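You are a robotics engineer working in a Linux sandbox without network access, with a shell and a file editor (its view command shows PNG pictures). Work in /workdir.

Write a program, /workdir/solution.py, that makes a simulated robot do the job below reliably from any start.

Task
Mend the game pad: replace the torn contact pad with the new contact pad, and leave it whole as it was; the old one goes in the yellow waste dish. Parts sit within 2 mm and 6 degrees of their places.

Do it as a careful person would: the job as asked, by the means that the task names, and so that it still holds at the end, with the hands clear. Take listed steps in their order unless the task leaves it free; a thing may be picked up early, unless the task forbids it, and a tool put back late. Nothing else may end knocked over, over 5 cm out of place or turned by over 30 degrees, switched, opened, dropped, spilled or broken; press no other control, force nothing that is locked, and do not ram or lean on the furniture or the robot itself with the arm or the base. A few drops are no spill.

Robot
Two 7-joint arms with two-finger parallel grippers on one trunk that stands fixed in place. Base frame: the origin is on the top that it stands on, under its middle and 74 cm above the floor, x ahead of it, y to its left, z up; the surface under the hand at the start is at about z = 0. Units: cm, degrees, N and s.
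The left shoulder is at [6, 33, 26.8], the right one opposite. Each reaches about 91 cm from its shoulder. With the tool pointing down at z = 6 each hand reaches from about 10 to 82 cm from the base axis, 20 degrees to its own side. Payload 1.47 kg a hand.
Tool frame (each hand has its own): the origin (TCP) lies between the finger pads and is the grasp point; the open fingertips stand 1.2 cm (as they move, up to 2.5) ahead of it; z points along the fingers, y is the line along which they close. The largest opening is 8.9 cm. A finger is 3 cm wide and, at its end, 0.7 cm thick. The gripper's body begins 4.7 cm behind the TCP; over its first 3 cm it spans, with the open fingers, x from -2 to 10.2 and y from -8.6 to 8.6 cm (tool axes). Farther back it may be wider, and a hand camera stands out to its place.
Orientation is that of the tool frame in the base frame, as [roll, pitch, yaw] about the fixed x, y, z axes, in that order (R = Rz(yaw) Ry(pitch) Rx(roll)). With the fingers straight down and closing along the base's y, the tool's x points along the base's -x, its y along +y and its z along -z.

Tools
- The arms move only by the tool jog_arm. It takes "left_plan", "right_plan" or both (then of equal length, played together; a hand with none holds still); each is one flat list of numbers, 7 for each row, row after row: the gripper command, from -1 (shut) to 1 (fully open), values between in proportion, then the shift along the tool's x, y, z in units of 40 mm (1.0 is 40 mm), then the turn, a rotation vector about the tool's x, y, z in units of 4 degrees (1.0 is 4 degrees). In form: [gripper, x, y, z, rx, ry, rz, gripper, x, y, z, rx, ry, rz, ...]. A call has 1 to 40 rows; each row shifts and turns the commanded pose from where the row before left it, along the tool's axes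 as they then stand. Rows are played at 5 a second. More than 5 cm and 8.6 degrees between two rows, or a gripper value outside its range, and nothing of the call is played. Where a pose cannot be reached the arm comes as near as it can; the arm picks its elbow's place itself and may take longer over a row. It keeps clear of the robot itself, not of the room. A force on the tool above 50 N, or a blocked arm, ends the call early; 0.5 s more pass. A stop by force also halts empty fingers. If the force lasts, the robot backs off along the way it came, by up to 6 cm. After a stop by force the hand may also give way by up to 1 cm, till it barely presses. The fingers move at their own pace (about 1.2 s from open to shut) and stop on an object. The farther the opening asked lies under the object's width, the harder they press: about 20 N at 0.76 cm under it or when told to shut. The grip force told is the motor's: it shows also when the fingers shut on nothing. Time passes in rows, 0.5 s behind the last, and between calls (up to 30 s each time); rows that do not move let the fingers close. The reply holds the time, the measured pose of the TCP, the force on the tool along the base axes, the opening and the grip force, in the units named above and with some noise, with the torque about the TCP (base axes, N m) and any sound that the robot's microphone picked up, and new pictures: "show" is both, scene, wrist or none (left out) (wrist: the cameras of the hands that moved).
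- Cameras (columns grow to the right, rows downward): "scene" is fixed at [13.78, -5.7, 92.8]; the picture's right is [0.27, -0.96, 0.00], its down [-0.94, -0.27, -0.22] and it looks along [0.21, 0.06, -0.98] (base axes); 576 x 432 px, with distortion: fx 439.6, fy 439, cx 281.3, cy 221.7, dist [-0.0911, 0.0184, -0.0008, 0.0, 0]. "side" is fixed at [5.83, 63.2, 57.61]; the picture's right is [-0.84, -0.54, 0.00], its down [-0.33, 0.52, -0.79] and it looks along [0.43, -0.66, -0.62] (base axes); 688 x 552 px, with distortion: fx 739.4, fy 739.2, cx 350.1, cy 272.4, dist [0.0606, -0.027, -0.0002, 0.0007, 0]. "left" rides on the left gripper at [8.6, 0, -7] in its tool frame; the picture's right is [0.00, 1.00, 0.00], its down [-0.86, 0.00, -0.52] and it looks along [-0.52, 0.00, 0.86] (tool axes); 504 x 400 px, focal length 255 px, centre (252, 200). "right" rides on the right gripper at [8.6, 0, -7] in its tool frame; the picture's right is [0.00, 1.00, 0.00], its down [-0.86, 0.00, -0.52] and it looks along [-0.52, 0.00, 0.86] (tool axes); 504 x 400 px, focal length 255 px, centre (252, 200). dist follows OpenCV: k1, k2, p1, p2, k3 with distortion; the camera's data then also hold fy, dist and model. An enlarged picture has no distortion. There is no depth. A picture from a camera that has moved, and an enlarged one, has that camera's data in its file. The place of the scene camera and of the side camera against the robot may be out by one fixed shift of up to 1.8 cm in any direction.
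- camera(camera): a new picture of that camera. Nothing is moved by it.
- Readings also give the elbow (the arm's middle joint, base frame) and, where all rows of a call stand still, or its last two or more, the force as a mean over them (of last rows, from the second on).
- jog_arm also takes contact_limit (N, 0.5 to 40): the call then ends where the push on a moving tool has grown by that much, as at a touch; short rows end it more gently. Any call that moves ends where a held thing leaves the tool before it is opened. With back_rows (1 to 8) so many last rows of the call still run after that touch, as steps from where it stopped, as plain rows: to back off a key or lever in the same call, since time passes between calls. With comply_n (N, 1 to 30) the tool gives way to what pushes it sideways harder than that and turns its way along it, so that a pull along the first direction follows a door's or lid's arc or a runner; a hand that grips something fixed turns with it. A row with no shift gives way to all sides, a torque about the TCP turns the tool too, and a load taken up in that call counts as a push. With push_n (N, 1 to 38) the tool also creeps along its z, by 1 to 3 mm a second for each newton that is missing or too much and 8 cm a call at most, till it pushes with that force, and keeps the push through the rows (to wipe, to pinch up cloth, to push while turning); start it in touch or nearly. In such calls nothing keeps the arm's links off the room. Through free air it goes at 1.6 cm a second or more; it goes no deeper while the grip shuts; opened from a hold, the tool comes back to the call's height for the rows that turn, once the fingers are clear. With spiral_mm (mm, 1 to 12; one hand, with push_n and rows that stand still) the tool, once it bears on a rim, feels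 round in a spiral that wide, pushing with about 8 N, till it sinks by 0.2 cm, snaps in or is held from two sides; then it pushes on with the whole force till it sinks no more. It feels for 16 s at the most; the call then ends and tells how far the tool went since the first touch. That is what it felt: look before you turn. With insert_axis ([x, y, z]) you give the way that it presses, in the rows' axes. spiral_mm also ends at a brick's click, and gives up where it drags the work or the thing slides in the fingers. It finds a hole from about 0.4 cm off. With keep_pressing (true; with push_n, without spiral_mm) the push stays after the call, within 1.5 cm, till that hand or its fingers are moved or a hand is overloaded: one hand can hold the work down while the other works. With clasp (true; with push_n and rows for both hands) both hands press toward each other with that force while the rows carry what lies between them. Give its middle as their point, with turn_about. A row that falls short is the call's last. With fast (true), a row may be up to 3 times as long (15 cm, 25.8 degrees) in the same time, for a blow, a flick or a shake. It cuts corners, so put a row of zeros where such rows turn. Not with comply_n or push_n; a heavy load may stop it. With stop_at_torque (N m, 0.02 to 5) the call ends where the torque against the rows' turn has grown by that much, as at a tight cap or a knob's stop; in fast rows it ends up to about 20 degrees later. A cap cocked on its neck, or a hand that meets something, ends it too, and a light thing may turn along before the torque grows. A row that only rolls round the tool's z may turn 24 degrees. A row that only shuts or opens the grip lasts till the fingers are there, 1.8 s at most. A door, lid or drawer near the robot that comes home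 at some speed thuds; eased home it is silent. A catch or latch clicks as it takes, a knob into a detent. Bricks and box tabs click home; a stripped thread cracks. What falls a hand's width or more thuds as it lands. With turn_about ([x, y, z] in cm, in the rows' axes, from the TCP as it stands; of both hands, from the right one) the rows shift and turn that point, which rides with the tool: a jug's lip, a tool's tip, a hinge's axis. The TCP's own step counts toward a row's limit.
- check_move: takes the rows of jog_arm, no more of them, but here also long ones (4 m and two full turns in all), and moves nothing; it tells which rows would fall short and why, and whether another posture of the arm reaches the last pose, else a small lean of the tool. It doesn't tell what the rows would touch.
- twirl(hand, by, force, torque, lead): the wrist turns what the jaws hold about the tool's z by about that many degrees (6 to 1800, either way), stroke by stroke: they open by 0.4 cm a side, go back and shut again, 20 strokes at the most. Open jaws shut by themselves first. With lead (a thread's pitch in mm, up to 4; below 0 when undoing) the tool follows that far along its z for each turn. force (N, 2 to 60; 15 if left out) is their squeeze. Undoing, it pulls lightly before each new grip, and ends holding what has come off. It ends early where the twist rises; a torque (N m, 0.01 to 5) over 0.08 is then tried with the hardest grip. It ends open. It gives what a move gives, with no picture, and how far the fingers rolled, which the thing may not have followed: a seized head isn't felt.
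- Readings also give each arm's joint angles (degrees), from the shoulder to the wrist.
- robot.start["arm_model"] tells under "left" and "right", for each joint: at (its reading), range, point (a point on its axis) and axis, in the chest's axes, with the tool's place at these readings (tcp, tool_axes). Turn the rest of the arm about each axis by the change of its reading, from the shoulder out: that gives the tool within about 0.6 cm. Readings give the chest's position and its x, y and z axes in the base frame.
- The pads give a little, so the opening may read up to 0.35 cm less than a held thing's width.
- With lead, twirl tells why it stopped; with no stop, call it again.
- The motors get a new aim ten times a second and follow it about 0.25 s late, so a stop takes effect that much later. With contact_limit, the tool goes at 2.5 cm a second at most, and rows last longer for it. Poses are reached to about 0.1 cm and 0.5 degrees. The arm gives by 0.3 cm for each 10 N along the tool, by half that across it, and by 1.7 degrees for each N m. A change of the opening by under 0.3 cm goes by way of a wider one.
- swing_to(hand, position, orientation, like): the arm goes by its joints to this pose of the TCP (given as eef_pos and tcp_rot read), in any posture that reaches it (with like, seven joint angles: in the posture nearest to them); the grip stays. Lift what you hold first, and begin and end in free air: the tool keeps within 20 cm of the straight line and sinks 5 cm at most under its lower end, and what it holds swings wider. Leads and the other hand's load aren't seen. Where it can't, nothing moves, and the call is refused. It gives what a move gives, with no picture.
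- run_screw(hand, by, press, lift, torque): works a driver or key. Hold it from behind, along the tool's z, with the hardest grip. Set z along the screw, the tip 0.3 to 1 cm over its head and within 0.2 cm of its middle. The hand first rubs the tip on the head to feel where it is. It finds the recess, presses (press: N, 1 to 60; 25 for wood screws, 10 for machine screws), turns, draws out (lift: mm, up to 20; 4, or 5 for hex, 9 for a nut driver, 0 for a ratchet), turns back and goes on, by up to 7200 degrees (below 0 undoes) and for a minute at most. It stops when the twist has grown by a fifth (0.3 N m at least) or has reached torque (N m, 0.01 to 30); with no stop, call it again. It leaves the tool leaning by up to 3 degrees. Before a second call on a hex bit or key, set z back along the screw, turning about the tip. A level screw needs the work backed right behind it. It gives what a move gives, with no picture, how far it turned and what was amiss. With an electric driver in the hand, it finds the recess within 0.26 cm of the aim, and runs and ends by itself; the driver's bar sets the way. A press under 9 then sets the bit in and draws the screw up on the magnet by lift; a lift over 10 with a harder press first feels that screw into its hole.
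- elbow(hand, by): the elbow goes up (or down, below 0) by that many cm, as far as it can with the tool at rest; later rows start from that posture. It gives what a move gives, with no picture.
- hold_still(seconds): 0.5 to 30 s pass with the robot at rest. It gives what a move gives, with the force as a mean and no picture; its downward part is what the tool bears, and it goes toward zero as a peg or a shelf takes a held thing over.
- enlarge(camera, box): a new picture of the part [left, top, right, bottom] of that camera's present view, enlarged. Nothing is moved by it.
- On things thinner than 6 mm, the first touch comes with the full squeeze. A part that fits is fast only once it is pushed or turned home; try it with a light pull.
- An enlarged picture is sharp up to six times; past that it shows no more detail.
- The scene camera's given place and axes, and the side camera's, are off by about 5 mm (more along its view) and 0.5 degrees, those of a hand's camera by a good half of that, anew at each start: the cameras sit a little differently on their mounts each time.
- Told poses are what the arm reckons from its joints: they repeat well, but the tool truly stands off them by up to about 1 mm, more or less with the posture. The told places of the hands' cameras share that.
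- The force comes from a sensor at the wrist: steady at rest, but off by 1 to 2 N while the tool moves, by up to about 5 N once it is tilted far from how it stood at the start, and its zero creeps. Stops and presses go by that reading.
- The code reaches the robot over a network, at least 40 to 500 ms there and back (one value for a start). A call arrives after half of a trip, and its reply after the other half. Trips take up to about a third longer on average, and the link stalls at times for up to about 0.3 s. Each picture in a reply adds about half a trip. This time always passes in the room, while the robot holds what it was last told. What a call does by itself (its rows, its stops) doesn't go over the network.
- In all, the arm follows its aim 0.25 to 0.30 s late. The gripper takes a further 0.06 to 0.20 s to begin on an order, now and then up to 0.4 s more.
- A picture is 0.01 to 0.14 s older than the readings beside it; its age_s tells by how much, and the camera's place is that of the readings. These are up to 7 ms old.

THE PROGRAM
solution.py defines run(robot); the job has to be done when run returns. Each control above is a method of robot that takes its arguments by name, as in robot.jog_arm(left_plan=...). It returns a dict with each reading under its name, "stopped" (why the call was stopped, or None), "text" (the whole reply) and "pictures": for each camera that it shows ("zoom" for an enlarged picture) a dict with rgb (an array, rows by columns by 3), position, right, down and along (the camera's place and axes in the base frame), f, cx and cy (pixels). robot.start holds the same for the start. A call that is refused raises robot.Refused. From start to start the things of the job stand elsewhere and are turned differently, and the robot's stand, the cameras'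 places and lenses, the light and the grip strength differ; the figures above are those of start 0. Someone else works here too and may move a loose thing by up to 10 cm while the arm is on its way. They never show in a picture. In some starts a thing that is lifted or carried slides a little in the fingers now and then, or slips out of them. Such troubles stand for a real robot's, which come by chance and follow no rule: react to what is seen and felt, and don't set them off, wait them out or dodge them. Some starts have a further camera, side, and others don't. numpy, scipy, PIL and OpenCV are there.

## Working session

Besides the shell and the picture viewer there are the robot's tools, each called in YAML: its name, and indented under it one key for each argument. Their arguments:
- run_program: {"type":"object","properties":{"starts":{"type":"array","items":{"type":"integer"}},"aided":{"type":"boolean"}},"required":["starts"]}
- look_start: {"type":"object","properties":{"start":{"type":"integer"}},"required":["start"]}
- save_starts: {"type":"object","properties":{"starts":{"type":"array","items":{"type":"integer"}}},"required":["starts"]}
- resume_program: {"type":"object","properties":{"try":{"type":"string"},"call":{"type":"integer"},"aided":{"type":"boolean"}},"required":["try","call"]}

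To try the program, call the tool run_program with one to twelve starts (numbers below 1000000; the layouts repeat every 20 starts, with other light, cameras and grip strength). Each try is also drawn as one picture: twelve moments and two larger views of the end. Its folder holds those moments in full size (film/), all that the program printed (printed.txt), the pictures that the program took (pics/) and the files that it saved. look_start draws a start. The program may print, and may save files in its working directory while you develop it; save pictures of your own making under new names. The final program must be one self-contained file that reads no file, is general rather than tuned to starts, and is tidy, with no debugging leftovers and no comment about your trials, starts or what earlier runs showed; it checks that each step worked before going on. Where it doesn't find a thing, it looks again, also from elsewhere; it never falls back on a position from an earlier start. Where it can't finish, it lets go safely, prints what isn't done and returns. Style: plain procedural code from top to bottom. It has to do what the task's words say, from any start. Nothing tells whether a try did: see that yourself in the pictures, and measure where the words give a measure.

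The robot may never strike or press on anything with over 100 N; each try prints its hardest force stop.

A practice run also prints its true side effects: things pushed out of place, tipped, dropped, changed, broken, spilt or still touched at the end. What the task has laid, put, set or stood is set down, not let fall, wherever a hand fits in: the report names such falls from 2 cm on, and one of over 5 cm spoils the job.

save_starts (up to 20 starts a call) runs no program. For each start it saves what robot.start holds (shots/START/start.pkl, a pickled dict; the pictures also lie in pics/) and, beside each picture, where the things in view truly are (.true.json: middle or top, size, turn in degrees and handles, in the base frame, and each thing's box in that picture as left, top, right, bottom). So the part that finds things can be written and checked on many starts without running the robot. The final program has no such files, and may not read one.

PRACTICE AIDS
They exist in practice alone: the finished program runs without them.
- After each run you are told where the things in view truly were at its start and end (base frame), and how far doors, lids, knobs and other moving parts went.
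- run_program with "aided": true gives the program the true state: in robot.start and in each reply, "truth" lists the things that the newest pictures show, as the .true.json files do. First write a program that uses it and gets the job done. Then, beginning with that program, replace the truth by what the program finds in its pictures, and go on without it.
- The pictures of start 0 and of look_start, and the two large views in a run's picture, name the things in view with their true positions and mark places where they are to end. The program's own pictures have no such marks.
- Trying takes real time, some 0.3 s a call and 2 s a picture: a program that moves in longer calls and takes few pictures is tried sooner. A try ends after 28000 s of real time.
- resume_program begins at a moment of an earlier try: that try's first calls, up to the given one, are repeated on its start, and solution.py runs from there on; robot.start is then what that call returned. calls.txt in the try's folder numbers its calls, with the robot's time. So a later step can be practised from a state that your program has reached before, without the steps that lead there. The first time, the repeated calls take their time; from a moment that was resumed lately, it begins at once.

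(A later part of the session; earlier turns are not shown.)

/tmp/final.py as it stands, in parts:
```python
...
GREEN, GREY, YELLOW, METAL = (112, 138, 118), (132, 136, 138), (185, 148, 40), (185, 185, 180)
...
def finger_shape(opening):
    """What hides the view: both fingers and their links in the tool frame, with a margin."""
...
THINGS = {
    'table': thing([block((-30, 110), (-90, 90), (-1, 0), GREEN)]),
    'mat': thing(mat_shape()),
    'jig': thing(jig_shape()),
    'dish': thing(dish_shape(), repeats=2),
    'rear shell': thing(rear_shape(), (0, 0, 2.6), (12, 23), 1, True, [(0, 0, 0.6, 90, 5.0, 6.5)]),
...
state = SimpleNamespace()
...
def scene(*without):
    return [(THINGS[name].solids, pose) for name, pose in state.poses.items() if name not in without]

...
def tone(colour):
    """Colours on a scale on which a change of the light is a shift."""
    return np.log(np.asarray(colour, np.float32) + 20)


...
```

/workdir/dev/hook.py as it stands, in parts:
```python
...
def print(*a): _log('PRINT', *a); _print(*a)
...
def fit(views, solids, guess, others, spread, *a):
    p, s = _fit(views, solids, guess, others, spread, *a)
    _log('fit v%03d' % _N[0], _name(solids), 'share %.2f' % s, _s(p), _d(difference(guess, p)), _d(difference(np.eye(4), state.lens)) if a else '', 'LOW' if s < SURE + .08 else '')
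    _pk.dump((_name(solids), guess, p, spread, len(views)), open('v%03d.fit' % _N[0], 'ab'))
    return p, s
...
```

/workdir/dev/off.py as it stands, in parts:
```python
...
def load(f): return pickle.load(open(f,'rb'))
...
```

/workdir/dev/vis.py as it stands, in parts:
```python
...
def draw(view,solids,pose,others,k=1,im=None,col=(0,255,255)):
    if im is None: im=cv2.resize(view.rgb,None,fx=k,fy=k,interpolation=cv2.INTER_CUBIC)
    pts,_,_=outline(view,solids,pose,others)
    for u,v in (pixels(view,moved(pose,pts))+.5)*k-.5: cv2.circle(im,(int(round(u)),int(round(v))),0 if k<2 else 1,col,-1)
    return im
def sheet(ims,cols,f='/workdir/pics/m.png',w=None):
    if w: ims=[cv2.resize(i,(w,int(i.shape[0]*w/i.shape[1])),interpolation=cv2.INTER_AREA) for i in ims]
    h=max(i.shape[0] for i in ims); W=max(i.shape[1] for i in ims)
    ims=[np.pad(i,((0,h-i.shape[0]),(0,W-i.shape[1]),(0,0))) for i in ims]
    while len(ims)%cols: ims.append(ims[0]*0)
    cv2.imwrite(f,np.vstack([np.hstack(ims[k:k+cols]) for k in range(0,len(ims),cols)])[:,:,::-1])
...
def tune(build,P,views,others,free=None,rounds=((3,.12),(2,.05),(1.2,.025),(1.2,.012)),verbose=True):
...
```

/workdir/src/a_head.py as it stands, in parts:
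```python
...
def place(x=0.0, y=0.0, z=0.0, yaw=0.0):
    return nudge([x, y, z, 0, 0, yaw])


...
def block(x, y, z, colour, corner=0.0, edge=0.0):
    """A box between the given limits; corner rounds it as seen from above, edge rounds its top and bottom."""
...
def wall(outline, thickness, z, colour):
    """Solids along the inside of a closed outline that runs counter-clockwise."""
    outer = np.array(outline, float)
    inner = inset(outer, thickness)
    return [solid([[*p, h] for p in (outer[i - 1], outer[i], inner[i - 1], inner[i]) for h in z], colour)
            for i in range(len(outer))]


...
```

```bash
cd /workdir && cat src/f_work.py dev/hook.py dev/vis.py
```

```text
# ------------------------------------------------------------------------------------------- handling

FEELING = [(0, 0), (0.1, 0), (-0.1, 0), (0, 0.12), (0, -0.12), (0.2, 0), (-0.2, 0), (0.12, 0.2), (-0.12, -0.2),
           (-0.12, 0.2), (0.12, -0.2)]


def seat_of(name):
    return state.poses['jig'] @ THINGS[name].seat


def in_seat(name, seat, shift=0.3, turn=5):
    return any(near(state.poses[name] @ place(yaw=yaw), seat, shift, turn)
               for yaw in range(0, 360, 360 // THINGS[name].repeats))


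def possible_grips(name, pose):
    """Ways to grip the part as it lies, the most usual first."""
    options = []
    reach = np.ptp(corners_of(THINGS[name].solids)[:, 1]) > 8
    for (rank, (x, y, z, heading, width, opening)), turn, flip, slide, lift, level in itertools.product(
            enumerate(THINGS[name].grips), range(0, 360, 90 if THINGS[name].repeats == 4 else 360), (0, 180),
            (0, -0.6, 0.6, -1.2, 1.2) + reach * (-2.5, 2.5, -4, 4), (0, 0.1, 0.2), range(1 + (tilt_of(pose) > 1))):
        hold = place(x, y, z + lift + tip(width), heading) @ place(slide, yaw=flip) @ DOWN
        lying = pose @ place(yaw=turn)
        tool = lying @ hold
        if level:
            tool = tool @ nudge([0, 0, tip(width), np.degrees(np.arcsin(tool[2, 1])), 0, 0]) @ place(z=-tip(width))
        cost = 3 * rank + flip / 120 + abs(slide) + 8 * lift + 0.5 * level + abs(wrist_of(tool) - 120) / 400
        if abs(slide) < 0.7 or width > 1 and (reach or slide * x <= 0):
            options.append(SimpleNamespace(cost=cost, turn=turn, tool=tool, hold=hold, width=width, opening=opening))
    return sorted(options, key=lambda option: option.cost)


def choose_grip(name, for_seat):
    """A grip for which the hand has room where the part lies and, if that can be had, also at its seat."""
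    seated = in_seat(name, seat_of(name))
    options = possible_grips(name, seat_of(name) if seated else state.poses[name])
    for fitting in (True, False)[not for_seat:]:
        refused = []
        for grip in options:
            places = [grip.tool] + fitting * [seat_of(name) @ grip.hold]
            if any(near(tool, other, 1.5, 10) for tool in places for other in refused):
                continue
            if all(has_room(tool, (grip.opening, grip.width), name) for tool in places):
                far = [tool for tool in places if not reachable(tool)]
                refused += far
                if not far:
                    grip.fits = fitting and tilt_of(state.poses[name]) < 2
                    grip.tool = state.poses[name] @ inverse(seat_of(name)) @ grip.tool if seated else grip.tool
                    return grip
    return None


def locate(name):
    """Looks at the part from above the place where it would be gripped; searches if it is not there."""
    grip = choose_grip(name, False)
    if grip is not None:
        cross(raised(grip.tool, 3.0))
    if grip is None or not check(name, 0.25, 3):
        search(name)


def pick(name, for_seat):
    """Grips the part and notes how it sits in the hand. Tells whether it can go into its seat like that."""
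    grip = choose_grip(name, for_seat)
    if grip is None:
        raise Trouble(f'the {name} lies where the fingers cannot grip it')
    roomy = not in_seat(name, seat_of(name)) and has_room(grip.tool, [grip.opening + 0.9], name)
    set_opening(grip.opening + 0.6 * roomy)
    state.poses[name] = before = state.poses[name] @ place(yaw=grip.turn)
    if not near(raised(grip.tool, state.aim[2, 3] - grip.tool[2, 3]), state.aim, 0.5, 5):
        cross(grip.tool)
    move(raised(grip.tool, 1.7), 1.2)
    move(grip.tool, 0.3, touch=4)
    if tool_pose()[2, 3] > grip.tool[2, 3] + 0.2:
        raise Mishap('the fingers met something')
    if not check(name, 0.12, 1.5) or not near(before, state.poses[name], 0.3, 6):
        raise Mishap('it is not between the fingers')
    state.seats.setdefault(name, state.poses[name])
    offset = difference(state.poses[name] @ grip.hold, tool_pose()) * [1, 0, 1, 0, 1, 0]
    set_opening(grip.width - 0.8)
    state.load, state.held, state.width = name, inverse(grip.hold @ nudge(offset)), grip.width
    state.room = grip.opening
    check_grip()
    return grip.fits


def check_grip():
    if abs(state.reading['left_opening'] - state.width) > 0.25:
        raise Mishap('the fingers do not hold it')


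def carry(goal, height):
    """Carries the held part to that height over the goal and looks how it sits in the hand now.
    Tells whether it has kept its place there."""
    name, before = state.load, state.held
    cross(raised(goal, height) @ inverse(state.held))
    move(raised(goal, height) @ inverse(state.held), 1.0)
    check_grip()
    solids, pose = THINGS[name].solids, tool_pose() @ state.held
    axes = np.abs(state.held[:3, :3].T)
    pose, share = fit([look(solids, pose)], solids, pose, scene(name), np.r_[axes @ (0.03, 0.1, 0.12), axes @ (0.2, 0.6, 0.8)])
    if share > SURE:
        state.held = inverse(tool_pose()) @ pose
    return share > SURE and near(before, state.held, 0.3, 3)


def release():
    """Opens the fingers as far as there was room for them, and lifts the hand clear."""
    if state.load:
        state.poses[state.load] = tool_pose() @ state.held
        state.load = None
        set_opening(state.room)
    move(overhead(state.aim), 1.0)


def set_down(goal):
    """Lowers the held part on to the goal until it touches, and lets go. Tells whether it did."""
    name = state.load
    target = goal @ inverse(state.held)
    move(raised(target, -0.5), 0.18, touch=3)
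    check_grip()
    if tool_pose()[2, 3] > target[2, 3] + 0.6:
        return False
    release()
    state.poses[name] = goal
    return True


def free_places(name):
    """Poses in which the held part can be laid aside, with room for the fingers; the board goes on a rail."""
    rails = [state.poses['mat'] @ place(x, 0, 1.2) for x in RAILS]
    rails = [place(*rail[:3, 3], yaw_of(state.poses['jig'])) for rail in rails]
    others = scene(name)
    if name == 'board':
        for rail in rails:
            if tops(others, moved(rail, np.mgrid[-2:2:9j, -6:6:25j, 0:1].reshape(3, -1).T))[0].max() < 1.3:
                yield rail
    elif in_seat('board', seat_of('board')):
        others.append((THINGS['board'].solids, rails[0]))
    height, owner = (values.reshape(GRID.shape[:2]) for values in tops(others, GRID.reshape(-1, 2)))
    taken = ndimage.binary_dilation((owner > 2) | (state.strange > 0), iterations=2) | (height > 0.5)
    taken |= (np.linalg.norm(GRID - SHOULDER, axis=2) < 17) | (np.linalg.norm(GRID, axis=2) < 10)
    wish = moved(state.poses['jig'], [*THINGS[name].aside, 0])[:2]
    for yaw in (yaw_of(state.poses['jig']), yaw_of(tool_pose() @ state.held)):
        fingers = hand_points(state.room + 0.6)
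        points = np.r_[corners_of(THINGS[name].solids), moved(inverse(state.held), fingers[fingers[:, 2] > 0])]
        points = moved(place(yaw=yaw), points)[:, :2]
        size = ((np.ptp(points, axis=0) + 2.6) / CELL).astype(int) | 1
        level = ndimage.maximum_filter(height, size)
        flat = ~ndimage.maximum_filter(taken, size) & (level < ndimage.minimum_filter(height, size) + 0.05)
        spots, levels = GRID[flat] - (points.min(0) + points.max(0)) / 2, level[flat]
        costs = np.linalg.norm(spots - wish, axis=1) + 3 * np.maximum(26 - np.linalg.norm(spots - SHOULDER, axis=1), 0)
        for _ in range(min(12, len(spots))):
            best = costs.argmin()
            yield place(*spots[best], levels[best], yaw)
            costs[np.linalg.norm(spots - spots[best], axis=1) < 3] += 1e3


def lay_aside():
    name = state.load
    for goal in free_places(name):
        if reachable(goal @ inverse(state.held)):
            carry(goal, 1.0)
            if set_down(goal):
                return goal
    raise Trouble(f'there is no place to lay the {name}')


def insert():
    """Lowers the held part into its seat, feeling round where it catches. Tells whether it went home."""
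    name = state.load
    seat = state.seats[name]
    for x, y in FEELING:
        target = seat @ place(x, y) @ inverse(state.held)
        if (x, y) != (0, 0):
            clear = tool_pose()[2, 3] + 0.35
            move(raised(state.aim, 0.35), 0.4)
            move(raised(target, clear - target[2, 3]), 0.4)
        state.sounds = []
        move(raised(target, -0.4), 0.15, touch=3)
        if tool_pose()[2, 3] < target[2, 3] + 0.25 and 'snap' not in state.sounds:
            move(raised(target, -0.6), 0.11, touch=8)
        check_grip()
        if state.sounds[-1:] == ['snap'] if THINGS[name].snaps else tool_pose()[2, 3] < target[2, 3] + 0.15:
            release()
            state.poses[name] = seat
            return state.sounds[-1:] != ['pop']
    return False


def put_in_dish():
    """Sets the held part down in the middle of the dish, if the dish is still where it was."""
    dish = state.poses['dish']
    goals = [dish @ place(0, 0, 0.4, yaw) for yaw in range(0, 360, 90)]
    goals.sort(key=lambda goal: abs(wrist_of(goal @ inverse(state.held)) - 120))
    for goal in goals:
        if reachable(goal @ inverse(state.held)):
            carry(goal, 2.6)
            state.poses[state.load] = tool_pose() @ state.held
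            if check('dish', 0.4, 3) and near(dish, state.poses['dish'], 1.0, 20):
                move(raised(goal, 0.8) @ inverse(state.held), 1.0)
                return set_down(goal)
            break
    return False


def in_dish(name):
    x, y, z = difference(state.poses['dish'], state.poses[name])[:3]
    return abs(x) < 4 and abs(y) < 3 and z < 0.8


def bring(name, where):
    """Brings a part 'aside', to the 'dish' or to its 'seat', and goes on until a look shows it there."""
    laid, home = None, False
    for _ in range(10):
        try:
            if where == 'dish' and not home:
                search('dish')
            locate(name)
            if {'aside': laid is not None and near(laid, state.poses[name], 1.0, 20),
                    'dish': where == 'dish' and in_dish(name),
                    'seat': home and in_seat(name, state.seats.get(name), 0.2, 4)}[where]:
                if where == 'seat':
                    state.poses[name] = seat_of(name)
                return
            laid, home = None, False
            fits = pick(name, where == 'seat')
            if where == 'dish':
                home = put_in_dish()
            elif fits and carry(state.seats[name], 1.6):
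                home = insert()
            if state.load:
                laid = lay_aside()
        except Mishap as mishap:
            print(f'{name}: {mishap}; trying again')
            release()
    raise Trouble(f'the {name} could not be brought to its place')


# -------------------------------------------------------------------------------------------- the job

def get_ready(robot):
    """Moves the right arm out of the way and finds everything on the table."""
    vars(state).update(robot=robot, reading=robot.start, grip=1.0, load=None, sounds=[], survey=[], seats={},
                       poses={'table': np.eye(4)}, lens=np.eye(4), tint=np.zeros(3), strange=np.zeros(GRID.shape[:2]))
    start = view_of(robot.start['pictures']['left'])
    state.mount = inverse(start.tool) @ start.camera
    greenish = start.image[start.image @ [-0.5, 1, -0.5] > 0.08]
    state.tint = np.median(greenish, axis=0) - tone(GREEN)
    swing('right', [46.3, -35.1, 47.1], 340, [-3, -8, 0, 85, 0, 103, -163])
    swing('left', [38.6, 14.2, 30.1], 90, [30, -20, 0, 125, 0, 75, -60])
    find_game_pad()
    for name in ('mat', 'dish', 'new pad'):
        search(name)
    map_strange_things()


def run(robot):
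    steps = ([(name, 'aside') for name in COVERING] + [('torn pad', 'dish')]
             + [(name, 'seat') for name in ['new pad'] + COVERING[::-1]])
    try:
        get_ready(robot)
        while steps:
            if 'torn pad' in state.seats:
                state.seats['new pad'] = state.seats['torn pad']
            bring(*steps[0])
            steps.pop(0)
        print('The new contact pad is in, the game pad is closed and the torn pad lies in the dish.')
    except (Trouble, Mishap, robot.Refused) as trouble:
        print(f'Not finished: {trouble}. Still to do:', ', '.join(f'{name} ({where})' for name, where in steps))
        if state.load:
            move(raised(state.aim, -6), 0.3, touch=3)
        release()
    move(raised(state.aim, 8), 3.0)


# ---- development logging
import pickle as _pk, traceback as _tb, time as _time
_LOG = open('log.txt', 'w'); _N = [0]; _truth = [[]]; _depth = [0]
def _log(*a): _LOG.write('  ' * _depth[0] + ' '.join(str(x) for x in a) + '\n'); _LOG.flush()
_print = print
def print(*a): _log('PRINT', *a); _print(*a)
def _s(p):
    return '(%.2f %.2f %.2f y%.1f t%.1f)' % (*p[:3, 3], yaw_of(p), min(tilt_of(p), 180 - tilt_of(p)))
def _d(d): return '[%.2f %.2f %.2f | %.1f %.1f %.1f]' % tuple(d)
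def _name(solids):
    for n, t in THINGS.items():
        if t.solids is solids: return n
    return 'closed'
class _Robot:
    def __init__(s, r): s.r = r; s.start = r.start; s.Refused = r.Refused
    def __getattr__(s, k):
        f = getattr(s.r, k)
        def g(**kw):
            r = f(**kw)
            if k in ('camera', 'enlarge'):
                _N[0] += 1; pic = list(r['pictures'].values())[0]; _truth[0] = r.get('truth') or []
                cv2.imwrite('v%03d.jpg' % _N[0], pic['rgb'][:, :, ::-1], [cv2.IMWRITE_JPEG_QUALITY, 97])
                d = {a: b for a, b in pic.items() if a != 'rgb'}
                d.update(reading={a: b for a, b in state.reading.items() if a not in ('pictures', 'arm_model', 'truth')},
                         poses=dict(state.poses), lens=state.lens, tint=state.tint, truth=_truth[0], load=state.load)
                _pk.dump(d, open('v%03d.pkl' % _N[0], 'wb'))
            if k == 'check_move' and 'every row' not in r['text']: _log('unreach', r['text'][:110])
            return r
        return g
_fit = fit
def fit(views, solids, guess, others, spread, *a):
    p, s = _fit(views, solids, guess, others, spread, *a)
    _log('fit v%03d' % _N[0], _name(solids), 'share %.2f' % s, _s(p), _d(difference(guess, p)), _d(difference(np.eye(4), state.lens)) if a else '', 'LOW' if s < SURE + .08 else '')
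    _pk.dump((_name(solids), guess, p, spread, len(views)), open('v%03d.fit' % _N[0], 'ab'))
    return p, s
_follow = follow
def follow(poses, touch=None):
    ok = None
    try:
        ok = _follow(poses, touch); return ok
    finally:
        r = state.reading; snd = re.findall('heard:.*', r['text'])
        if touch or not ok or snd:
            _log('move t=%.0f' % r['time_s'], 'touch', touch, 'ok' if ok else 'STOP', 'off %.2f %.2f %.2f' % tuple(tool_pose()[:3, 3] - poses[-1][:3, 3]),
                 'F', r['left_ft_force'], 'o', r['left_opening'], ' '.join(snd).upper(), '' if touch and 'changed by' in (r['stopped'] or '') else (r['stopped'] or '')[:90])
def _wrap(n, tell):
    f = globals()[n]
    def g(*a, **k):
        _log(n, *[x if isinstance(x, (str, bool)) else _s(x) for x in a if isinstance(x, (str, bool, np.ndarray))], 't=%.0f' % state.reading['time_s'], 'j3=%.0f' % state.reading['left_joint angles'][2])
        _depth[0] += 1
        try:
            r = f(*a, **k)
            if tell: _log('->', tell(r))
            return r
        finally: _depth[0] -= 1
    globals()[n] = g
for _n in ('bring', 'search', 'lay_aside', 'put_in_dish'): _wrap(_n, None)
for _n in ('insert', 'carry'): _wrap(_n, str)
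_wrap('pick', lambda r: '%s o=%.2f g=%.0f F=%s tool %s' % (r, state.reading['left_opening'], state.reading['left_grasp_force'], state.reading['left_ft_force'], _s(tool_pose())))
_run = run
def run(robot):
    try: _run(_Robot(robot))
    except Exception: _log(_tb.format_exc()); raise
    finally: _pk.dump(dict(strange=state.strange, poses=state.poses), open('end.pkl', 'wb')); _log('END t=%.0f cpu=%.0f' % (state.reading['time_s'], _time.process_time()))
import pickle, json, glob, sys, time
for _f in ('a_head','b_models','c_see'): exec(open('/workdir/src/%s.py'%_f).read())
state.lens=np.eye(4); state.poses={'table':np.eye(4)}
def loadview(f):
    p=pickle.load(open(f if f.endswith('.pkl') else f+'.pkl','rb')); r=p['reading']
    cam=np.eye(4); cam[:3,:3]=Rotation.from_matrix(np.stack([p['right'],p['down'],p['along']],1)).as_matrix(); cam[:3,3]=p['position']
    tool=np.eye(4); tool[:3,:3]=Rotation.from_euler('xyz',r['left_tcp_rot'],degrees=True).as_matrix(); tool[:3,3]=r['left_eef_pos']
    return SimpleNamespace(rgb=p['rgb'],image=tone(p['rgb']),camera=cam,f=p['f'],centre=np.array([p['cx'],p['cy']])-.5,tool=tool,fingers=finger_shape(r['left_opening']),opening=r['left_opening'],name=f)
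TABLE=([block((-20,100),(-70,90),(-1,0),GREEN)],np.eye(4))
def draw(view,solids,pose,others,k=1,im=None,col=(0,255,255)):
    if im is None: im=cv2.resize(view.rgb,None,fx=k,fy=k,interpolation=cv2.INTER_CUBIC)
    pts,_,_=outline(view,solids,pose,others)
    for u,v in (pixels(view,moved(pose,pts))+.5)*k-.5: cv2.circle(im,(int(round(u)),int(round(v))),0 if k<2 else 1,col,-1)
    return im
def sheet(ims,cols,f='/workdir/pics/m.png',w=None):
    if w: ims=[cv2.resize(i,(w,int(i.shape[0]*w/i.shape[1])),interpolation=cv2.INTER_AREA) for i in ims]
    h=max(i.shape[0] for i in ims); W=max(i.shape[1] for i in ims)
    ims=[np.pad(i,((0,h-i.shape[0]),(0,W-i.shape[1]),(0,0))) for i in ims]
    while len(ims)%cols: ims.append(ims[0]*0)
    cv2.imwrite(f,np.vstack([np.hstack(ims[k:k+cols]) for k in range(0,len(ims),cols)])[:,:,::-1])
def show(p): return np.round(difference(np.eye(4),p),3)
def shifted(solids,pose): return [solid(moved(pose,s.corners),s.colour) for s in solids]
def synth(view,things):
    h,w=view.image.shape[:2]; s=np.stack(np.meshgrid(np.arange(w),np.arange(h)),-1).reshape(-1,2).astype(float)
    return np.clip(np.exp(render(view,s,things)[2])-20,0,255).astype(np.uint8).reshape(h,w,3)
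def quick(view,solids,pose,others,blur=1.0):
    pts,ac,ch=outline(view,solids,pose,others)
    if len(pts)<3: return np.zeros(0)
    key='b%g'%blur
    if not hasattr(view,key): setattr(view,key,cv2.GaussianBlur(view.image,(0,0),blur))
    im=getattr(view,key); s=pixels(view,moved(pose,pts))[:,None]; a=ac[:,None]
    j=(sample(im,s+1.0*blur*a)-sample(im,s-1.0*blur*a))[:,0]
    al=np.maximum(np.sum(j*unit(ch),1),0); al*=(al/(np.linalg.norm(j,axis=1)+1e-6))**2
    return al/(al+.4)
def tune(build,P,views,others,free=None,rounds=((3,.12),(2,.05),(1.2,.025),(1.2,.012)),verbose=True):
    # build(P)->(solids,pose)
    P=dict(P); free=free or list(P)
    def score(P,blur):
        s,p=build(P); return np.concatenate([quick(v,s,p,others,blur) for v in views]).mean()
    for blur,st in rounds:
        best=score(P,blur)
        for rep in range(2):
            for k in free:
                for sg in (1,-1):
                    ok=False
                    for i in range(8):
                        Q=dict(P); Q[k]=P[k]+sg*st*(3 if k[0]=='r' and k[1] in 'xyz' else 1)
                        try: s=score(Q,blur)
                        except Exception as e: break
                        if s>best+1e-5: P,best,ok=Q,s,True
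                        else: break
                    if ok: break
        if verbose: print(blur,round(best,3),{k:round(P[k],2) for k in free})
    return P
def orthov(view,x0,x1,y0,y1,z,res):
    xs=np.arange(x1,x0,-1/res); ys=np.arange(y1,y0,-1/res)
    X,Y=np.meshgrid(xs,ys,indexing='ij')
    uv=pixels(view,np.stack([X,Y,np.full_like(X,z)],-1).reshape(-1,3)).reshape(*X.shape,2).astype(np.float32)
    return cv2.remap(view.rgb,uv[...,0],uv[...,1],cv2.INTER_CUBIC)
```

```bash
cd /workdir && ls runs/018_start10 | head -80; cat runs/018_start10/log.txt | cut -c1-170 | head -80
```

```text
calls.txt
end.pkl
film
film.png
log.txt
pics
printed.txt
solution.py
v001.jpg
v001.pkl
v002.jpg
v002.pkl
v003.jpg
v003.pkl
v004.fit
v004.jpg
v004.pkl
v005.jpg
v005.pkl
v006.fit
v006.jpg
v006.pkl
v007.jpg
v007.pkl
v008.fit
v008.jpg
v008.pkl
v009.jpg
v009.pkl
v010.fit
v010.jpg
v010.pkl
v011.jpg
v011.pkl
v012.jpg
v012.pkl
v013.fit
v013.jpg
v013.pkl
v014.jpg
v014.pkl
v015.fit
v015.jpg
v015.pkl
v016.jpg
v016.pkl
v017.fit
v017.jpg
v017.pkl
v018.jpg
v018.pkl
v019.jpg
v019.pkl
v020.fit
v020.jpg
v020.pkl
v021.jpg
v021.pkl
v022.jpg
v022.pkl
v023.fit
v023.jpg
v023.pkl
fit v004 closed share 0.50 (26.98 6.00 -0.00 y0.1 t0.0) [-0.09 0.37 0.00 | 0.0 0.0 0.1] [0.02 0.12 -0.40 | -0.1 -0.0 -0.0] LOW
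fit v004 closed share 0.52 (26.98 6.00 -0.00 y0.1 t0.0) [-0.00 0.00 0.00 | 0.0 0.0 0.0] [0.02 0.12 -0.40 | -0.1 -0.0 -0.0] LOW
search mat t=21 j3=6
  fit v006 mat share 0.36 (27.94 29.37 -0.00 y0.2 t0.0) [0.62 0.85 0.00 | 0.0 0.0 0.2]  LOW
  fit v006 mat share 0.26 (26.96 29.36 -0.00 y-179.9 t0.0) [0.36 -0.85 0.00 | 0.0 0.0 0.1]  LOW
  fit v006 mat share 0.18 (27.95 27.57 -0.00 y0.2 t0.0) [1.41 0.24 0.00 | 0.0 0.0 -9.8]  LOW
  fit v006 mat share 0.07 (26.96 27.15 -0.00 y-179.9 t0.0) [-0.37 -0.00 0.00 | 0.0 0.0 -9.9]  LOW
  fit v006 mat share 0.05 (28.12 25.50 -0.00 y156.9 t0.0) [-0.82 -0.14 0.00 | 0.0 0.0 -3.1]  LOW
  fit v006 mat share 0.11 (27.71 25.44 -0.00 y-7.6 t0.0) [0.45 -0.06 0.00 | 0.0 0.0 12.4]  LOW
  fit v008 mat share 0.07 (26.07 25.09 -0.00 y19.0 t0.0) [-0.10 0.19 0.00 | 0.0 0.0 -1.0]  LOW
  fit v008 mat share 0.03 (25.84 24.96 -0.00 y-161.0 t0.0) [0.36 -0.15 0.00 | 0.0 0.0 -1.0]  LOW
  fit v010 mat share 0.06 (22.41 34.11 -0.00 y96.7 t0.0) [0.18 -0.42 0.00 | 0.0 0.0 6.7]  LOW
  fit v010 mat share 0.09 (21.99 34.88 -0.00 y-90.5 t0.0) [-0.95 0.00 0.00 | 0.0 0.0 -0.5]  LOW
  fit v010 mat share 0.07 (23.66 32.99 -0.00 y84.7 t0.0) [0.13 0.13 0.00 | 0.0 0.0 4.7]  LOW
  fit v010 mat share 0.04 (23.30 33.23 -0.00 y-101.3 t0.0) [-0.30 -0.53 0.00 | 0.0 0.0 -1.3]  LOW
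  fit v013 mat share 0.46 (27.86 29.49 -0.00 y-0.0 t0.0) [0.59 0.43 0.00 | 0.0 0.0 -0.0]  LOW
  fit v013 mat share 0.40 (26.96 29.49 -0.00 y180.0 t0.0) [0.32 -0.44 0.00 | 0.0 0.0 -0.0]  LOW
  fit v013 mat share 0.05 (28.46 29.67 -0.00 y21.3 t0.0) [0.54 -0.01 0.00 | 0.0 0.0 -8.7]  LOW
  fit v013 mat share 0.05 (28.21 29.42 -0.00 y-153.4 t0.0) [-0.19 0.10 0.00 | 0.0 0.0 -3.4]  LOW
  fit v013 mat share 0.07 (28.27 28.82 -0.00 y148.5 t0.0) [-0.06 0.24 0.00 | 0.0 0.0 -1.5]  LOW
  fit v013 mat share 0.04 (28.77 29.33 -0.00 y-26.8 t0.0) [0.23 0.45 0.00 | 0.0 0.0 3.2]  LOW
  fit v013 mat share 0.03 (27.44 28.18 -0.00 y47.1 t0.0) [0.25 -0.00 0.00 | 0.0 0.0 -2.9]  LOW
  fit v013 mat share 0.05 (26.75 28.61 -0.00 y-134.0 t0.0) [-0.14 -0.81 0.00 | 0.0 0.0 -4.0]  LOW
  fit v013 mat share 0.45 (27.86 29.49 -0.00 y-0.0 t0.0) [-0.00 0.00 0.00 | 0.0 0.0 -0.0]  LOW
search dish t=60 j3=13
  fit v015 dish share 0.45 (29.27 -15.14 -0.00 y123.7 t0.0) [0.56 0.45 0.00 | 0.0 0.0 3.7]  LOW
  fit v015 dish share 0.45 (29.27 -15.14 -0.00 y-56.4 t0.0) [-0.57 -0.45 0.00 | 0.0 0.0 3.6]  LOW
  fit v015 dish share 0.15 (27.96 -14.80 -0.00 y33.8 t0.0) [-0.70 -0.44 0.00 | 0.0 0.0 -6.2]  LOW
  fit v015 dish share 0.15 (27.92 -14.83 -0.00 y-146.1 t0.0) [0.75 0.44 0.00 | 0.0 0.0 -6.1]  LOW
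  fit v015 dish share 0.25 (29.02 -16.51 -0.00 y33.5 t0.0) [-0.82 0.41 0.00 | 0.0 0.0 3.5]  LOW
  fit v015 dish share 0.23 (29.02 -16.51 -0.00 y-146.4 t0.0) [0.82 -0.40 0.00 | 0.0 0.0 3.6]  LOW
  fit v015 dish share 0.45 (29.27 -15.15 -0.00 y123.8 t0.0) [-0.06 0.07 0.00 | 0.0 0.0 -26.2]  LOW
  fit v015 dish share 0.33 (29.23 -15.00 -0.00 y-54.4 t0.0) [-0.05 0.04 0.00 | 0.0 0.0 -24.4]  LOW
  fit v017 dish share 0.04 (28.47 -11.57 -0.00 y27.8 t0.0) [0.20 0.38 0.00 | 0.0 0.0 7.8]  LOW
  fit v017 dish share 0.04 (28.41 -11.55 -0.00 y-152.2 t0.0) [-0.15 -0.42 0.00 | 0.0 0.0 7.8]  LOW
  fit v017 dish share 0.03 (28.31 -11.70 -0.00 y42.4 t0.0) [0.37 -0.00 0.00 | 0.0 0.0 -7.6]  LOW
  fit v017 dish share 0.03 (28.24 -11.86 -0.00 y-134.9 t0.0) [-0.21 0.05 0.00 | 0.0 0.0 -4.9]  LOW
  fit v017 dish share 0.03 (29.31 -12.30 -0.00 y142.9 t0.0) [-0.35 0.10 0.00 | 0.0 0.0 2.9]  LOW
  fit v017 dish share 0.03 (29.02 -12.24 -0.00 y-38.6 t0.0) [0.10 -0.25 0.00 | 0.0 0.0 1.4]  LOW
  fit v020 dish share 0.19 (30.69 -15.45 -0.00 y33.7 t0.0) [0.61 0.34 0.00 | 0.0 0.0 3.7]  LOW
  fit v020 dish share 0.19 (30.69 -15.45 -0.00 y-146.4 t0.0) [-0.61 -0.34 0.00 | 0.0 0.0 3.6]  LOW
  fit v020 dish share 0.43 (29.25 -15.08 -0.00 y123.6 t0.0) [-0.40 -0.53 0.00 | 0.0 0.0 3.6]  LOW
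  fit v020 dish share 0.42 (29.25 -15.08 -0.00 y-56.4 t0.0) [0.40 0.53 0.00 | 0.0 0.0 3.6]  LOW
  fit v020 dish share 0.23 (29.22 -15.21 -0.00 y128.4 t0.0) [0.43 0.09 0.00 | 0.0 0.0 -21.6]  LOW
  fit v020 dish share 0.39 (29.25 -15.09 -0.00 y-55.9 t0.0) [-0.47 0.03 0.00 | 0.0 0.0 -25.9]  LOW
  fit v020 dish share 0.11 (29.57 -15.94 -0.00 y98.5 t0.0) [-0.59 -0.29 0.00 | 0.0 0.0 8.5]  LOW
  fit v020 dish share 0.10 (29.14 -15.40 -0.00 y-84.2 t0.0) [0.05 -0.15 0.00 | 0.0 0.0 5.8]  LOW
  fit v023 dish share 0.40 (29.14 -14.98 -0.00 y123.5 t0.0) [-0.73 -0.39 0.00 | 0.0 0.0 3.5]  LOW
  fit v023 dish share 0.40 (29.14 -14.98 -0.00 y-56.4 t0.0) [0.73 0.39 0.00 | 0.0 0.0 3.6]  LOW
  fit v023 dish share 0.19 (27.79 -14.66 -0.00 y33.9 t0.0) [-0.83 -0.85 0.00 | 0.0 0.0 3.9]  LOW
  fit v023 dish share 0.19 (27.79 -14.66 -0.00 y-146.4 t0.0) [0.84 0.85 0.00 | 0.0 0.0 3.6]  LOW
  fit v023 dish share 0.40 (29.14 -14.99 -0.00 y123.5 t0.0) [-0.35 -0.10 0.00 | 0.0 0.0 -26.5]  LOW
  fit v023 dish share 0.39 (29.14 -14.98 -0.00 y-56.4 t0.0) [0.35 0.10 0.00 | 0.0 0.0 -26.4]  LOW
  fit v023 dish share 0.10 (29.01 -15.02 -0.00 y92.5 t0.0) [-0.13 0.12 0.00 | 0.0 0.0 2.5]  LOW
  fit v023 dish share 0.09 (29.03 -15.08 -0.00 y-85.9 t0.0) [0.18 -0.11 0.00 | 0.0 0.0 4.1]  LOW
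PRINT Not finished: the dish was not found. Still to do: rear shell (aside), cell (aside), left key (aside), right key (aside), left motor (aside), right motor (aside), f
END t=114 cpu=13
```

View /workdir/start0/pics/000_side.png

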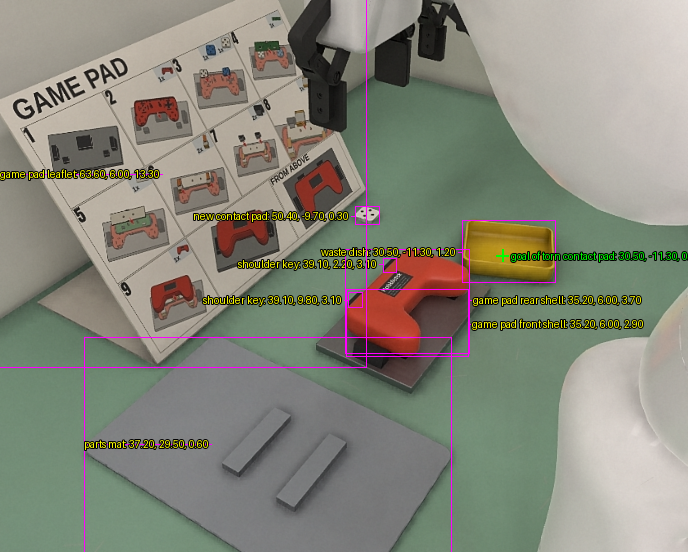

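```bash
cd /workdir && cat >> dev/vis.py <<'E'
def hv(run,n,setstate=True):
    d=glob.glob('/workdir/runs/%s'%run)[0]; p=pickle.load(open('%s/v%03d.pkl'%(d,n),'rb')); r=p['reading']
    rgb=cv2.imread('%s/v%03d.jpg'%(d,n))[:,:,::-1].copy()
    cam=np.eye(4); cam[:3,:3]=Rotation.from_matrix(np.stack([p['right'],p['down'],p['along']],1)).as_matrix(); cam[:3,3]=p['position']
    tool=np.eye(4); tool[:3,:3]=Rotation.from_euler('xyz',r['left_tcp_rot'],degrees=True).as_matrix(); tool[:3,3]=r['left_eef_pos']
    if setstate: state.lens=p['lens']; state.poses=p['poses']; state.tint=p['tint']
    fits=[]
    try:
        f=open('%s/v%03d.fit'%(d,n),'rb')
        while 1: fits.append(pickle.load(f))
    except (EOFError,FileNotFoundError): pass
    return SimpleNamespace(rgb=rgb,image=tone(rgb)-p['tint'],camera=cam,f=p['f'],centre=np.array([p['cx'],p['cy']])-.5,tool=tool,fingers=finger_shape(r['left_opening']),opening=r['left_opening'],name='%s/%d'%(run,n),fits=fits,truth=p['truth'],p=p)
def label(im,t):
    im=np.ascontiguousarray(im); cv2.putText(im,t,(4,16),0,.5,(0,0,0),3); cv2.putText(im,t,(4,16),0,.5,(255,255,0),1); return im
E
cat > /tmp/t.py <<'E'
exec(open('/workdir/dev/vis.py').read())
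ims=[]
for n in (12,13):
    v=hv('018*',n); print(v.rgb.shape); ims.append(draw(v,THINGS['mat'].solids,place(27.86,29.49),scene('mat')))
for n in (14,15):
    v=hv('018*',n); ims.append(draw(v,THINGS['dish'].solids,place(29.27,-15.14,0,123.7),scene('dish')))
print([t for t in v.truth if 'dish' in t['name']])
sheet(ims,2,w=760)
E
python /tmp/t.py
```

```text
(400, 504, 3)
(400, 504, 3)
[{'name': 'yellow waste dish', 'top': [29.2, -15.0, 0.4], 'size': [10.0, 8.0], 'yaw': -56.0}, {'name': 'waste dish', 'centre': [29.2, -15.0, 1.2], 'size': [11.0, 9.0, 2.4], 'yaw': -56.0, 'tilt': 0, 'foot_top_z': [0.0, 2.4]}]
```

View /workdir/pics/m.png

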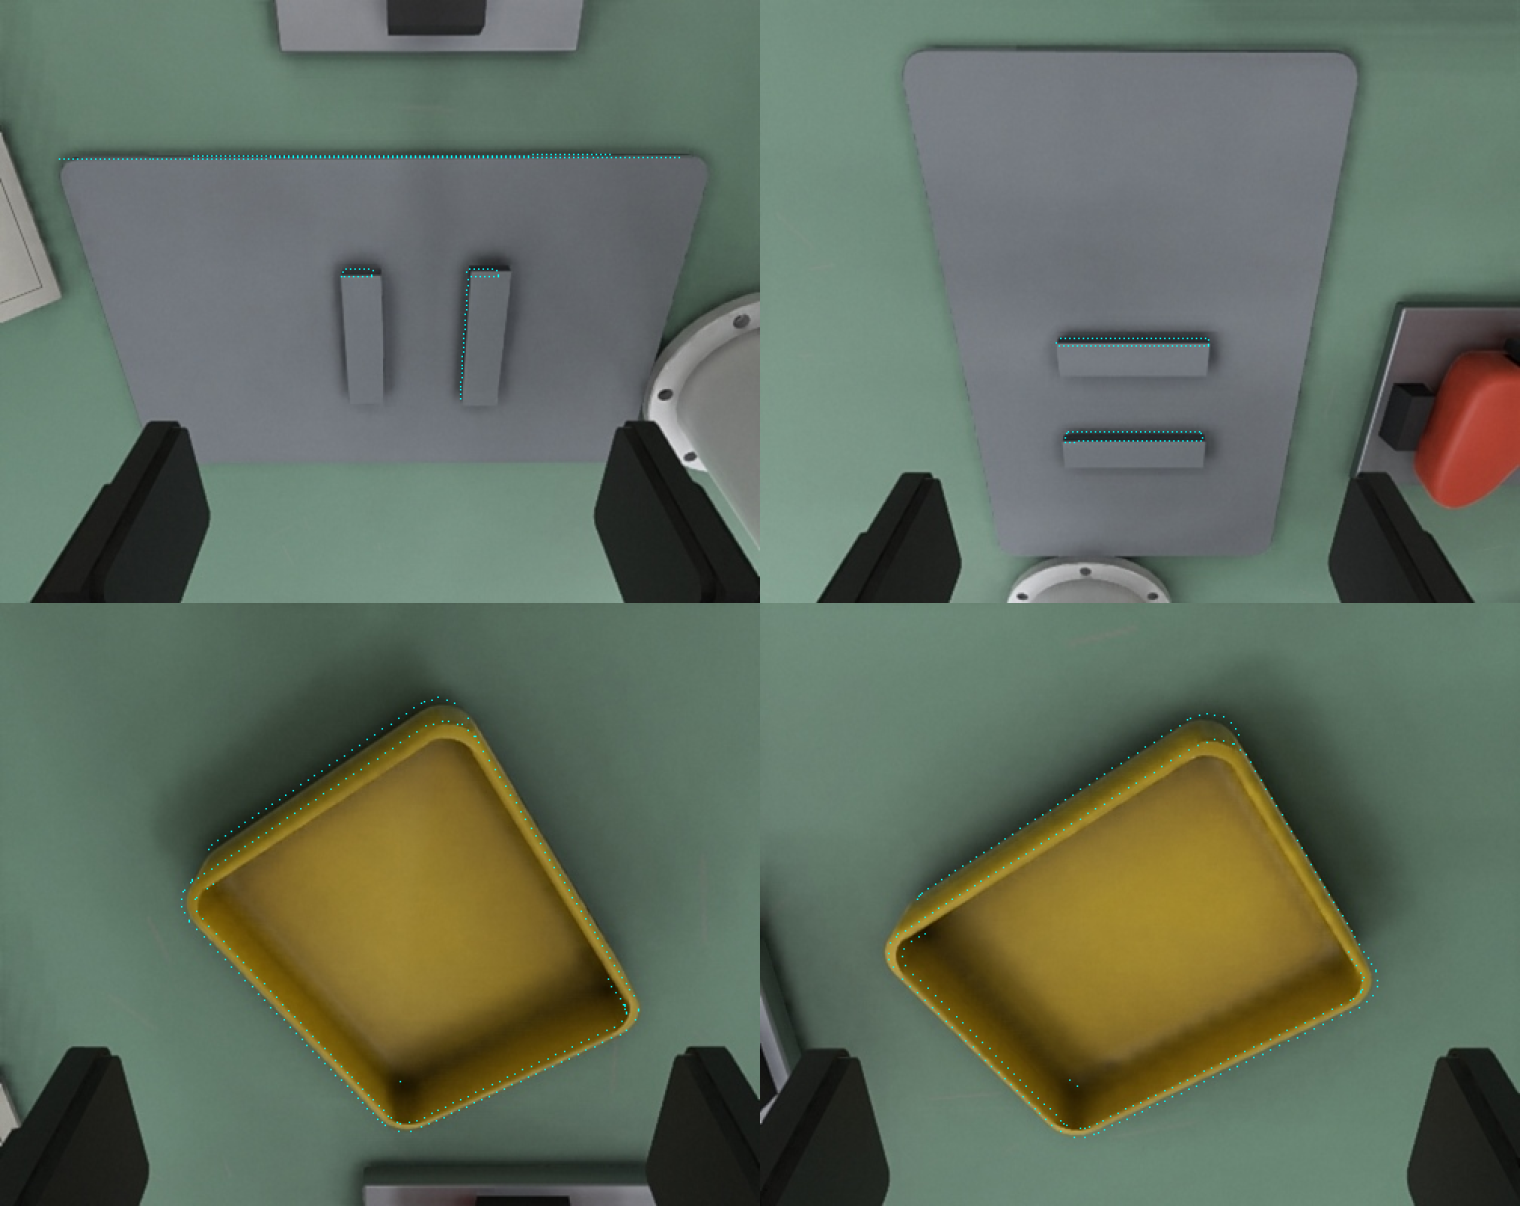

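```bash
cd /workdir && python - <<'E'
import json,glob
for s in range(20):
    t=json.load(open(glob.glob('shots/%d/pics/*scene*.true.json'%s)[0]))
    t=t if isinstance(t,list) else t.get('things',t)
    print(s,[(x['name'],x.get('centre'),x.get('size'),x.get('yaw')) for x in t if x['name'] in('parts mat','waste dish')])
E
cat > /tmp/t.py <<'E'
exec(open('/workdir/dev/vis.py').read())
vs=[hv('018*',n) for n in (5,6,12,13)]
print(np.exp(np.median(vs[2].image[150:200,100:200].reshape(-1,3),0))-20, np.exp(np.median(vs[2].image[330:380,200:300].reshape(-1,3),0))-20)
M=(128,130,142)
def mat(P): return [block((-P['a'],P['a']),(-P['b'],P['b']),(0,.4),M,P['c'])]+[block((x-P['w'],x+P['w']),(-P['l'],P['l']),(.3,P['h']),M) for x in (P['x1'],P['x2'])],place(P['x'],P['y'])
P=tune(mat,dict(a=15,b=9.5,c=.8,w=.9,l=4,h=1.2,x1=1.1,x2=-5.0,x=27.2,y=29.5),vs,scene('mat'))
ims=[draw(v,*mat(P),scene('mat')) for v in vs[2:]]
vs=[hv('018*',n) for n in (14,15,19,20)]
def dish(P):
    turns = np.radians(np.add.outer([0, 90, 180, 270], [0, 30, 60, 90]).ravel())
    rim = np.repeat([(1, 1), (-1, 1), (-1, -1), (1, -1)], 4, 0) * [P['a']-P['c'], P['b']-P['c']] + P['c'] * np.c_[np.cos(turns), np.sin(turns)]
    return wall(rim, P['t'], (P['z0'], P['h']), YELLOW) + [block((-5.1, 5.1), (-4.1, 4.1), (0.1, 0.4), YELLOW, 0.7)], place(P['x'],P['y'],0,P['rz'])
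P=tune(dish,dict(a=5.46,b=4.46,c=.86,t=.36,z0=.2,h=2.3,x=29.2,y=-15,rz=-56),vs,scene('dish'))
ims+=[draw(v,*dish(P),scene('dish')) for v in vs[:2]]
print(fit(vs[:2],*dish(P),scene('dish'),(.3,.3,0,0,0,3))[1])
sheet(ims,2,w=700)
E
python /tmp/t.py
```

```text
0 [('waste dish', [30.5, -11.3, 1.2], [11.0, 9.0, 2.4], 22.0), ('parts mat', [37.2, 29.5, 0.6], [19.0, 30.0, 1.2], -90.0)]
1 [('parts mat', [27.2, 29.5, 0.6], [19.0, 30.0, 1.2], -90.0), ('waste dish', [22.9, -12.7, 1.2], [11.0, 9.0, 2.4], -26.0)]
2 [('waste dish', [23.0, -10.9, 1.2], [11.0, 9.0, 2.4], -161.0), ('parts mat', [27.2, 29.5, 0.6], [19.0, 30.0, 1.2], -90.0)]
3 [('waste dish', [31.4, -6.4, 1.2], [11.0, 9.0, 2.4], -170.0), ('parts mat', [37.2, 34.5, 0.6], [19.0, 30.0, 1.2], -90.0)]
4 [('parts mat', [27.2, 34.5, 0.6], [19.0, 30.0, 1.2], -90.0), ('waste dish', [23.0, -6.1, 1.2], [11.0, 9.0, 2.4], -2.0)]
5 [('waste dish', [27.8, -13.9, 1.2], [11.0, 9.0, 2.4], 139.0), ('parts mat', [27.2, 34.5, 0.6], [19.0, 30.0, 1.2], -90.0)]
6 [('waste dish', [34.8, -13.6, 1.2], [11.0, 9.0, 2.4], 83.0), ('parts mat', [37.2, 29.5, 0.6], [19.0, 30.0, 1.2], -90.0)]
7 [('waste dish', [26.7, -15.8, 1.2], [11.0, 9.0, 2.4], -149.0), ('parts mat', [32.2, 24.5, 0.6], [19.0, 30.0, 1.2], -90.0)]
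8 [('parts mat', [32.2, 34.5, 0.6], [19.0, 30.0, 1.2], -90.0), ('waste dish', [26.7, -18.0, 1.2], [11.0, 9.0, 2.4], -90.0)]
9 [('waste dish', [39.7, -16.1, 1.2], [11.0, 9.0, 2.4], -61.0), ('parts mat', [32.2, 29.5, 0.6], [19.0, 30.0, 1.2], -90.0)]
10 [('waste dish', [29.2, -15.0, 1.2], [11.0, 9.0, 2.4], -56.0), ('parts mat', [27.2, 29.5, 0.6], [19.0, 30.0, 1.2], -90.0)]
11 [('waste dish', [22.9, -14.8, 1.2], [11.0, 9.0, 2.4], 121.0), ('parts mat', [27.2, 29.5, 0.6], [19.0, 30.0, 1.2], -90.0)]
12 [('parts mat', [27.2, 29.5, 0.6], [19.0, 30.0, 1.2], -90.0), ('waste dish', [25.9, -12.1, 1.2], [11.0, 9.0, 2.4], 70.0)]
13 [('waste dish', [26.7, -18.0, 1.2], [11.0, 9.0, 2.4], -90.0), ('parts mat', [32.2, 34.5, 0.6], [19.0, 30.0, 1.2], -90.0)]
14 [('parts mat', [37.2, 34.5, 0.6], [19.0, 30.0, 1.2], -90.0), ('waste dish', [31.7, -18.0, 1.2], [11.0, 9.0, 2.4], -90.0)]
15 [('waste dish', [21.6, -12.3, 1.2], [11.0, 9.0, 2.4], 52.0), ('parts mat', [27.2, 29.5, 0.6], [19.0, 30.0, 1.2], -90.0)]
16 [('waste dish', [43.2, -18.0, 1.2], [11.0, 9.0, 2.4], 45.0), ('parts mat', [37.2, 29.5, 0.6], [19.0, 30.0, 1.2], -90.0)]
17 [('waste dish', [33.7, -7.6, 1.2], [11.0, 9.0, 2.4], -171.0), ('parts mat', [37.2, 34.5, 0.6], [19.0, 30.0, 1.2], -90.0)]
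18 [('parts mat', [27.2, 29.5, 0.6], [19.0, 30.0, 1.2], -90.0), ('waste dish', [22.6, -14.5, 1.2], [11.0, 9.0, 2.4], -168.0)]
19 [('waste dish', [33.7, -9.8, 1.2], [11.0, 9.0, 2.4], 8.0), ('parts mat', [37.2, 34.5, 0.6], [19.0, 30.0, 1.2], -90.0)]
[136.53100846 141.48528198 145.37187658] [140.03541064 171.69117261 151.074379  ]
3 0.267 {'a': 14.76, 'b': 9.26, 'c': 0.8, 'w': 0.9, 'l': 4.24, 'h': 1.56, 'x1': 1.58, 'x2': -5.0, 'x': 27.2, 'y': 29.38}
2 0.276 {'a': 14.86, 'b': 9.36, 'c': 0.85, 'w': 0.95, 'l': 4.24, 'h': 1.51, 'x1': 1.43, 'x2': -5.05, 'x': 27.2, 'y': 29.38}
1.2 0.256 {'a': 14.84, 'b': 9.36, 'c': 0.88, 'w': 0.95, 'l': 4.16, 'h': 1.36, 'x1': 1.36, 'x2': -5.1, 'x': 27.22, 'y': 29.38}
1.2 0.256 {'a': 14.84, 'b': 9.36, 'c': 0.88, 'w': 0.95, 'l': 4.16, 'h': 1.36, 'x1': 1.37, 'x2': -5.1, 'x': 27.22, 'y': 29.38}
3 0.377 {'a': 5.46, 'b': 4.46, 'c': 0.98, 't': 0.48, 'z0': 0.08, 'h': 2.18, 'x': 29.2, 'y': -15.12, 'rz': -56.72}
2 0.385 {'a': 5.51, 'b': 4.51, 'c': 1.08, 't': 0.48, 'z0': -0.27, 'h': 2.23, 'x': 29.2, 'y': -15.12, 'rz': -56.87}
1.2 0.291 {'a': 5.51, 'b': 4.51, 'c': 1.08, 't': 0.48, 'z0': -0.27, 'h': 2.23, 'x': 29.2, 'y': -15.17, 'rz': -56.42}
1.2 0.292 {'a': 5.51, 'b': 4.51, 'c': 1.07, 't': 0.48, 'z0': -0.27, 'h': 2.23, 'x': 29.19, 'y': -15.17, 'rz': -56.42}
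0.5497835497835498
```

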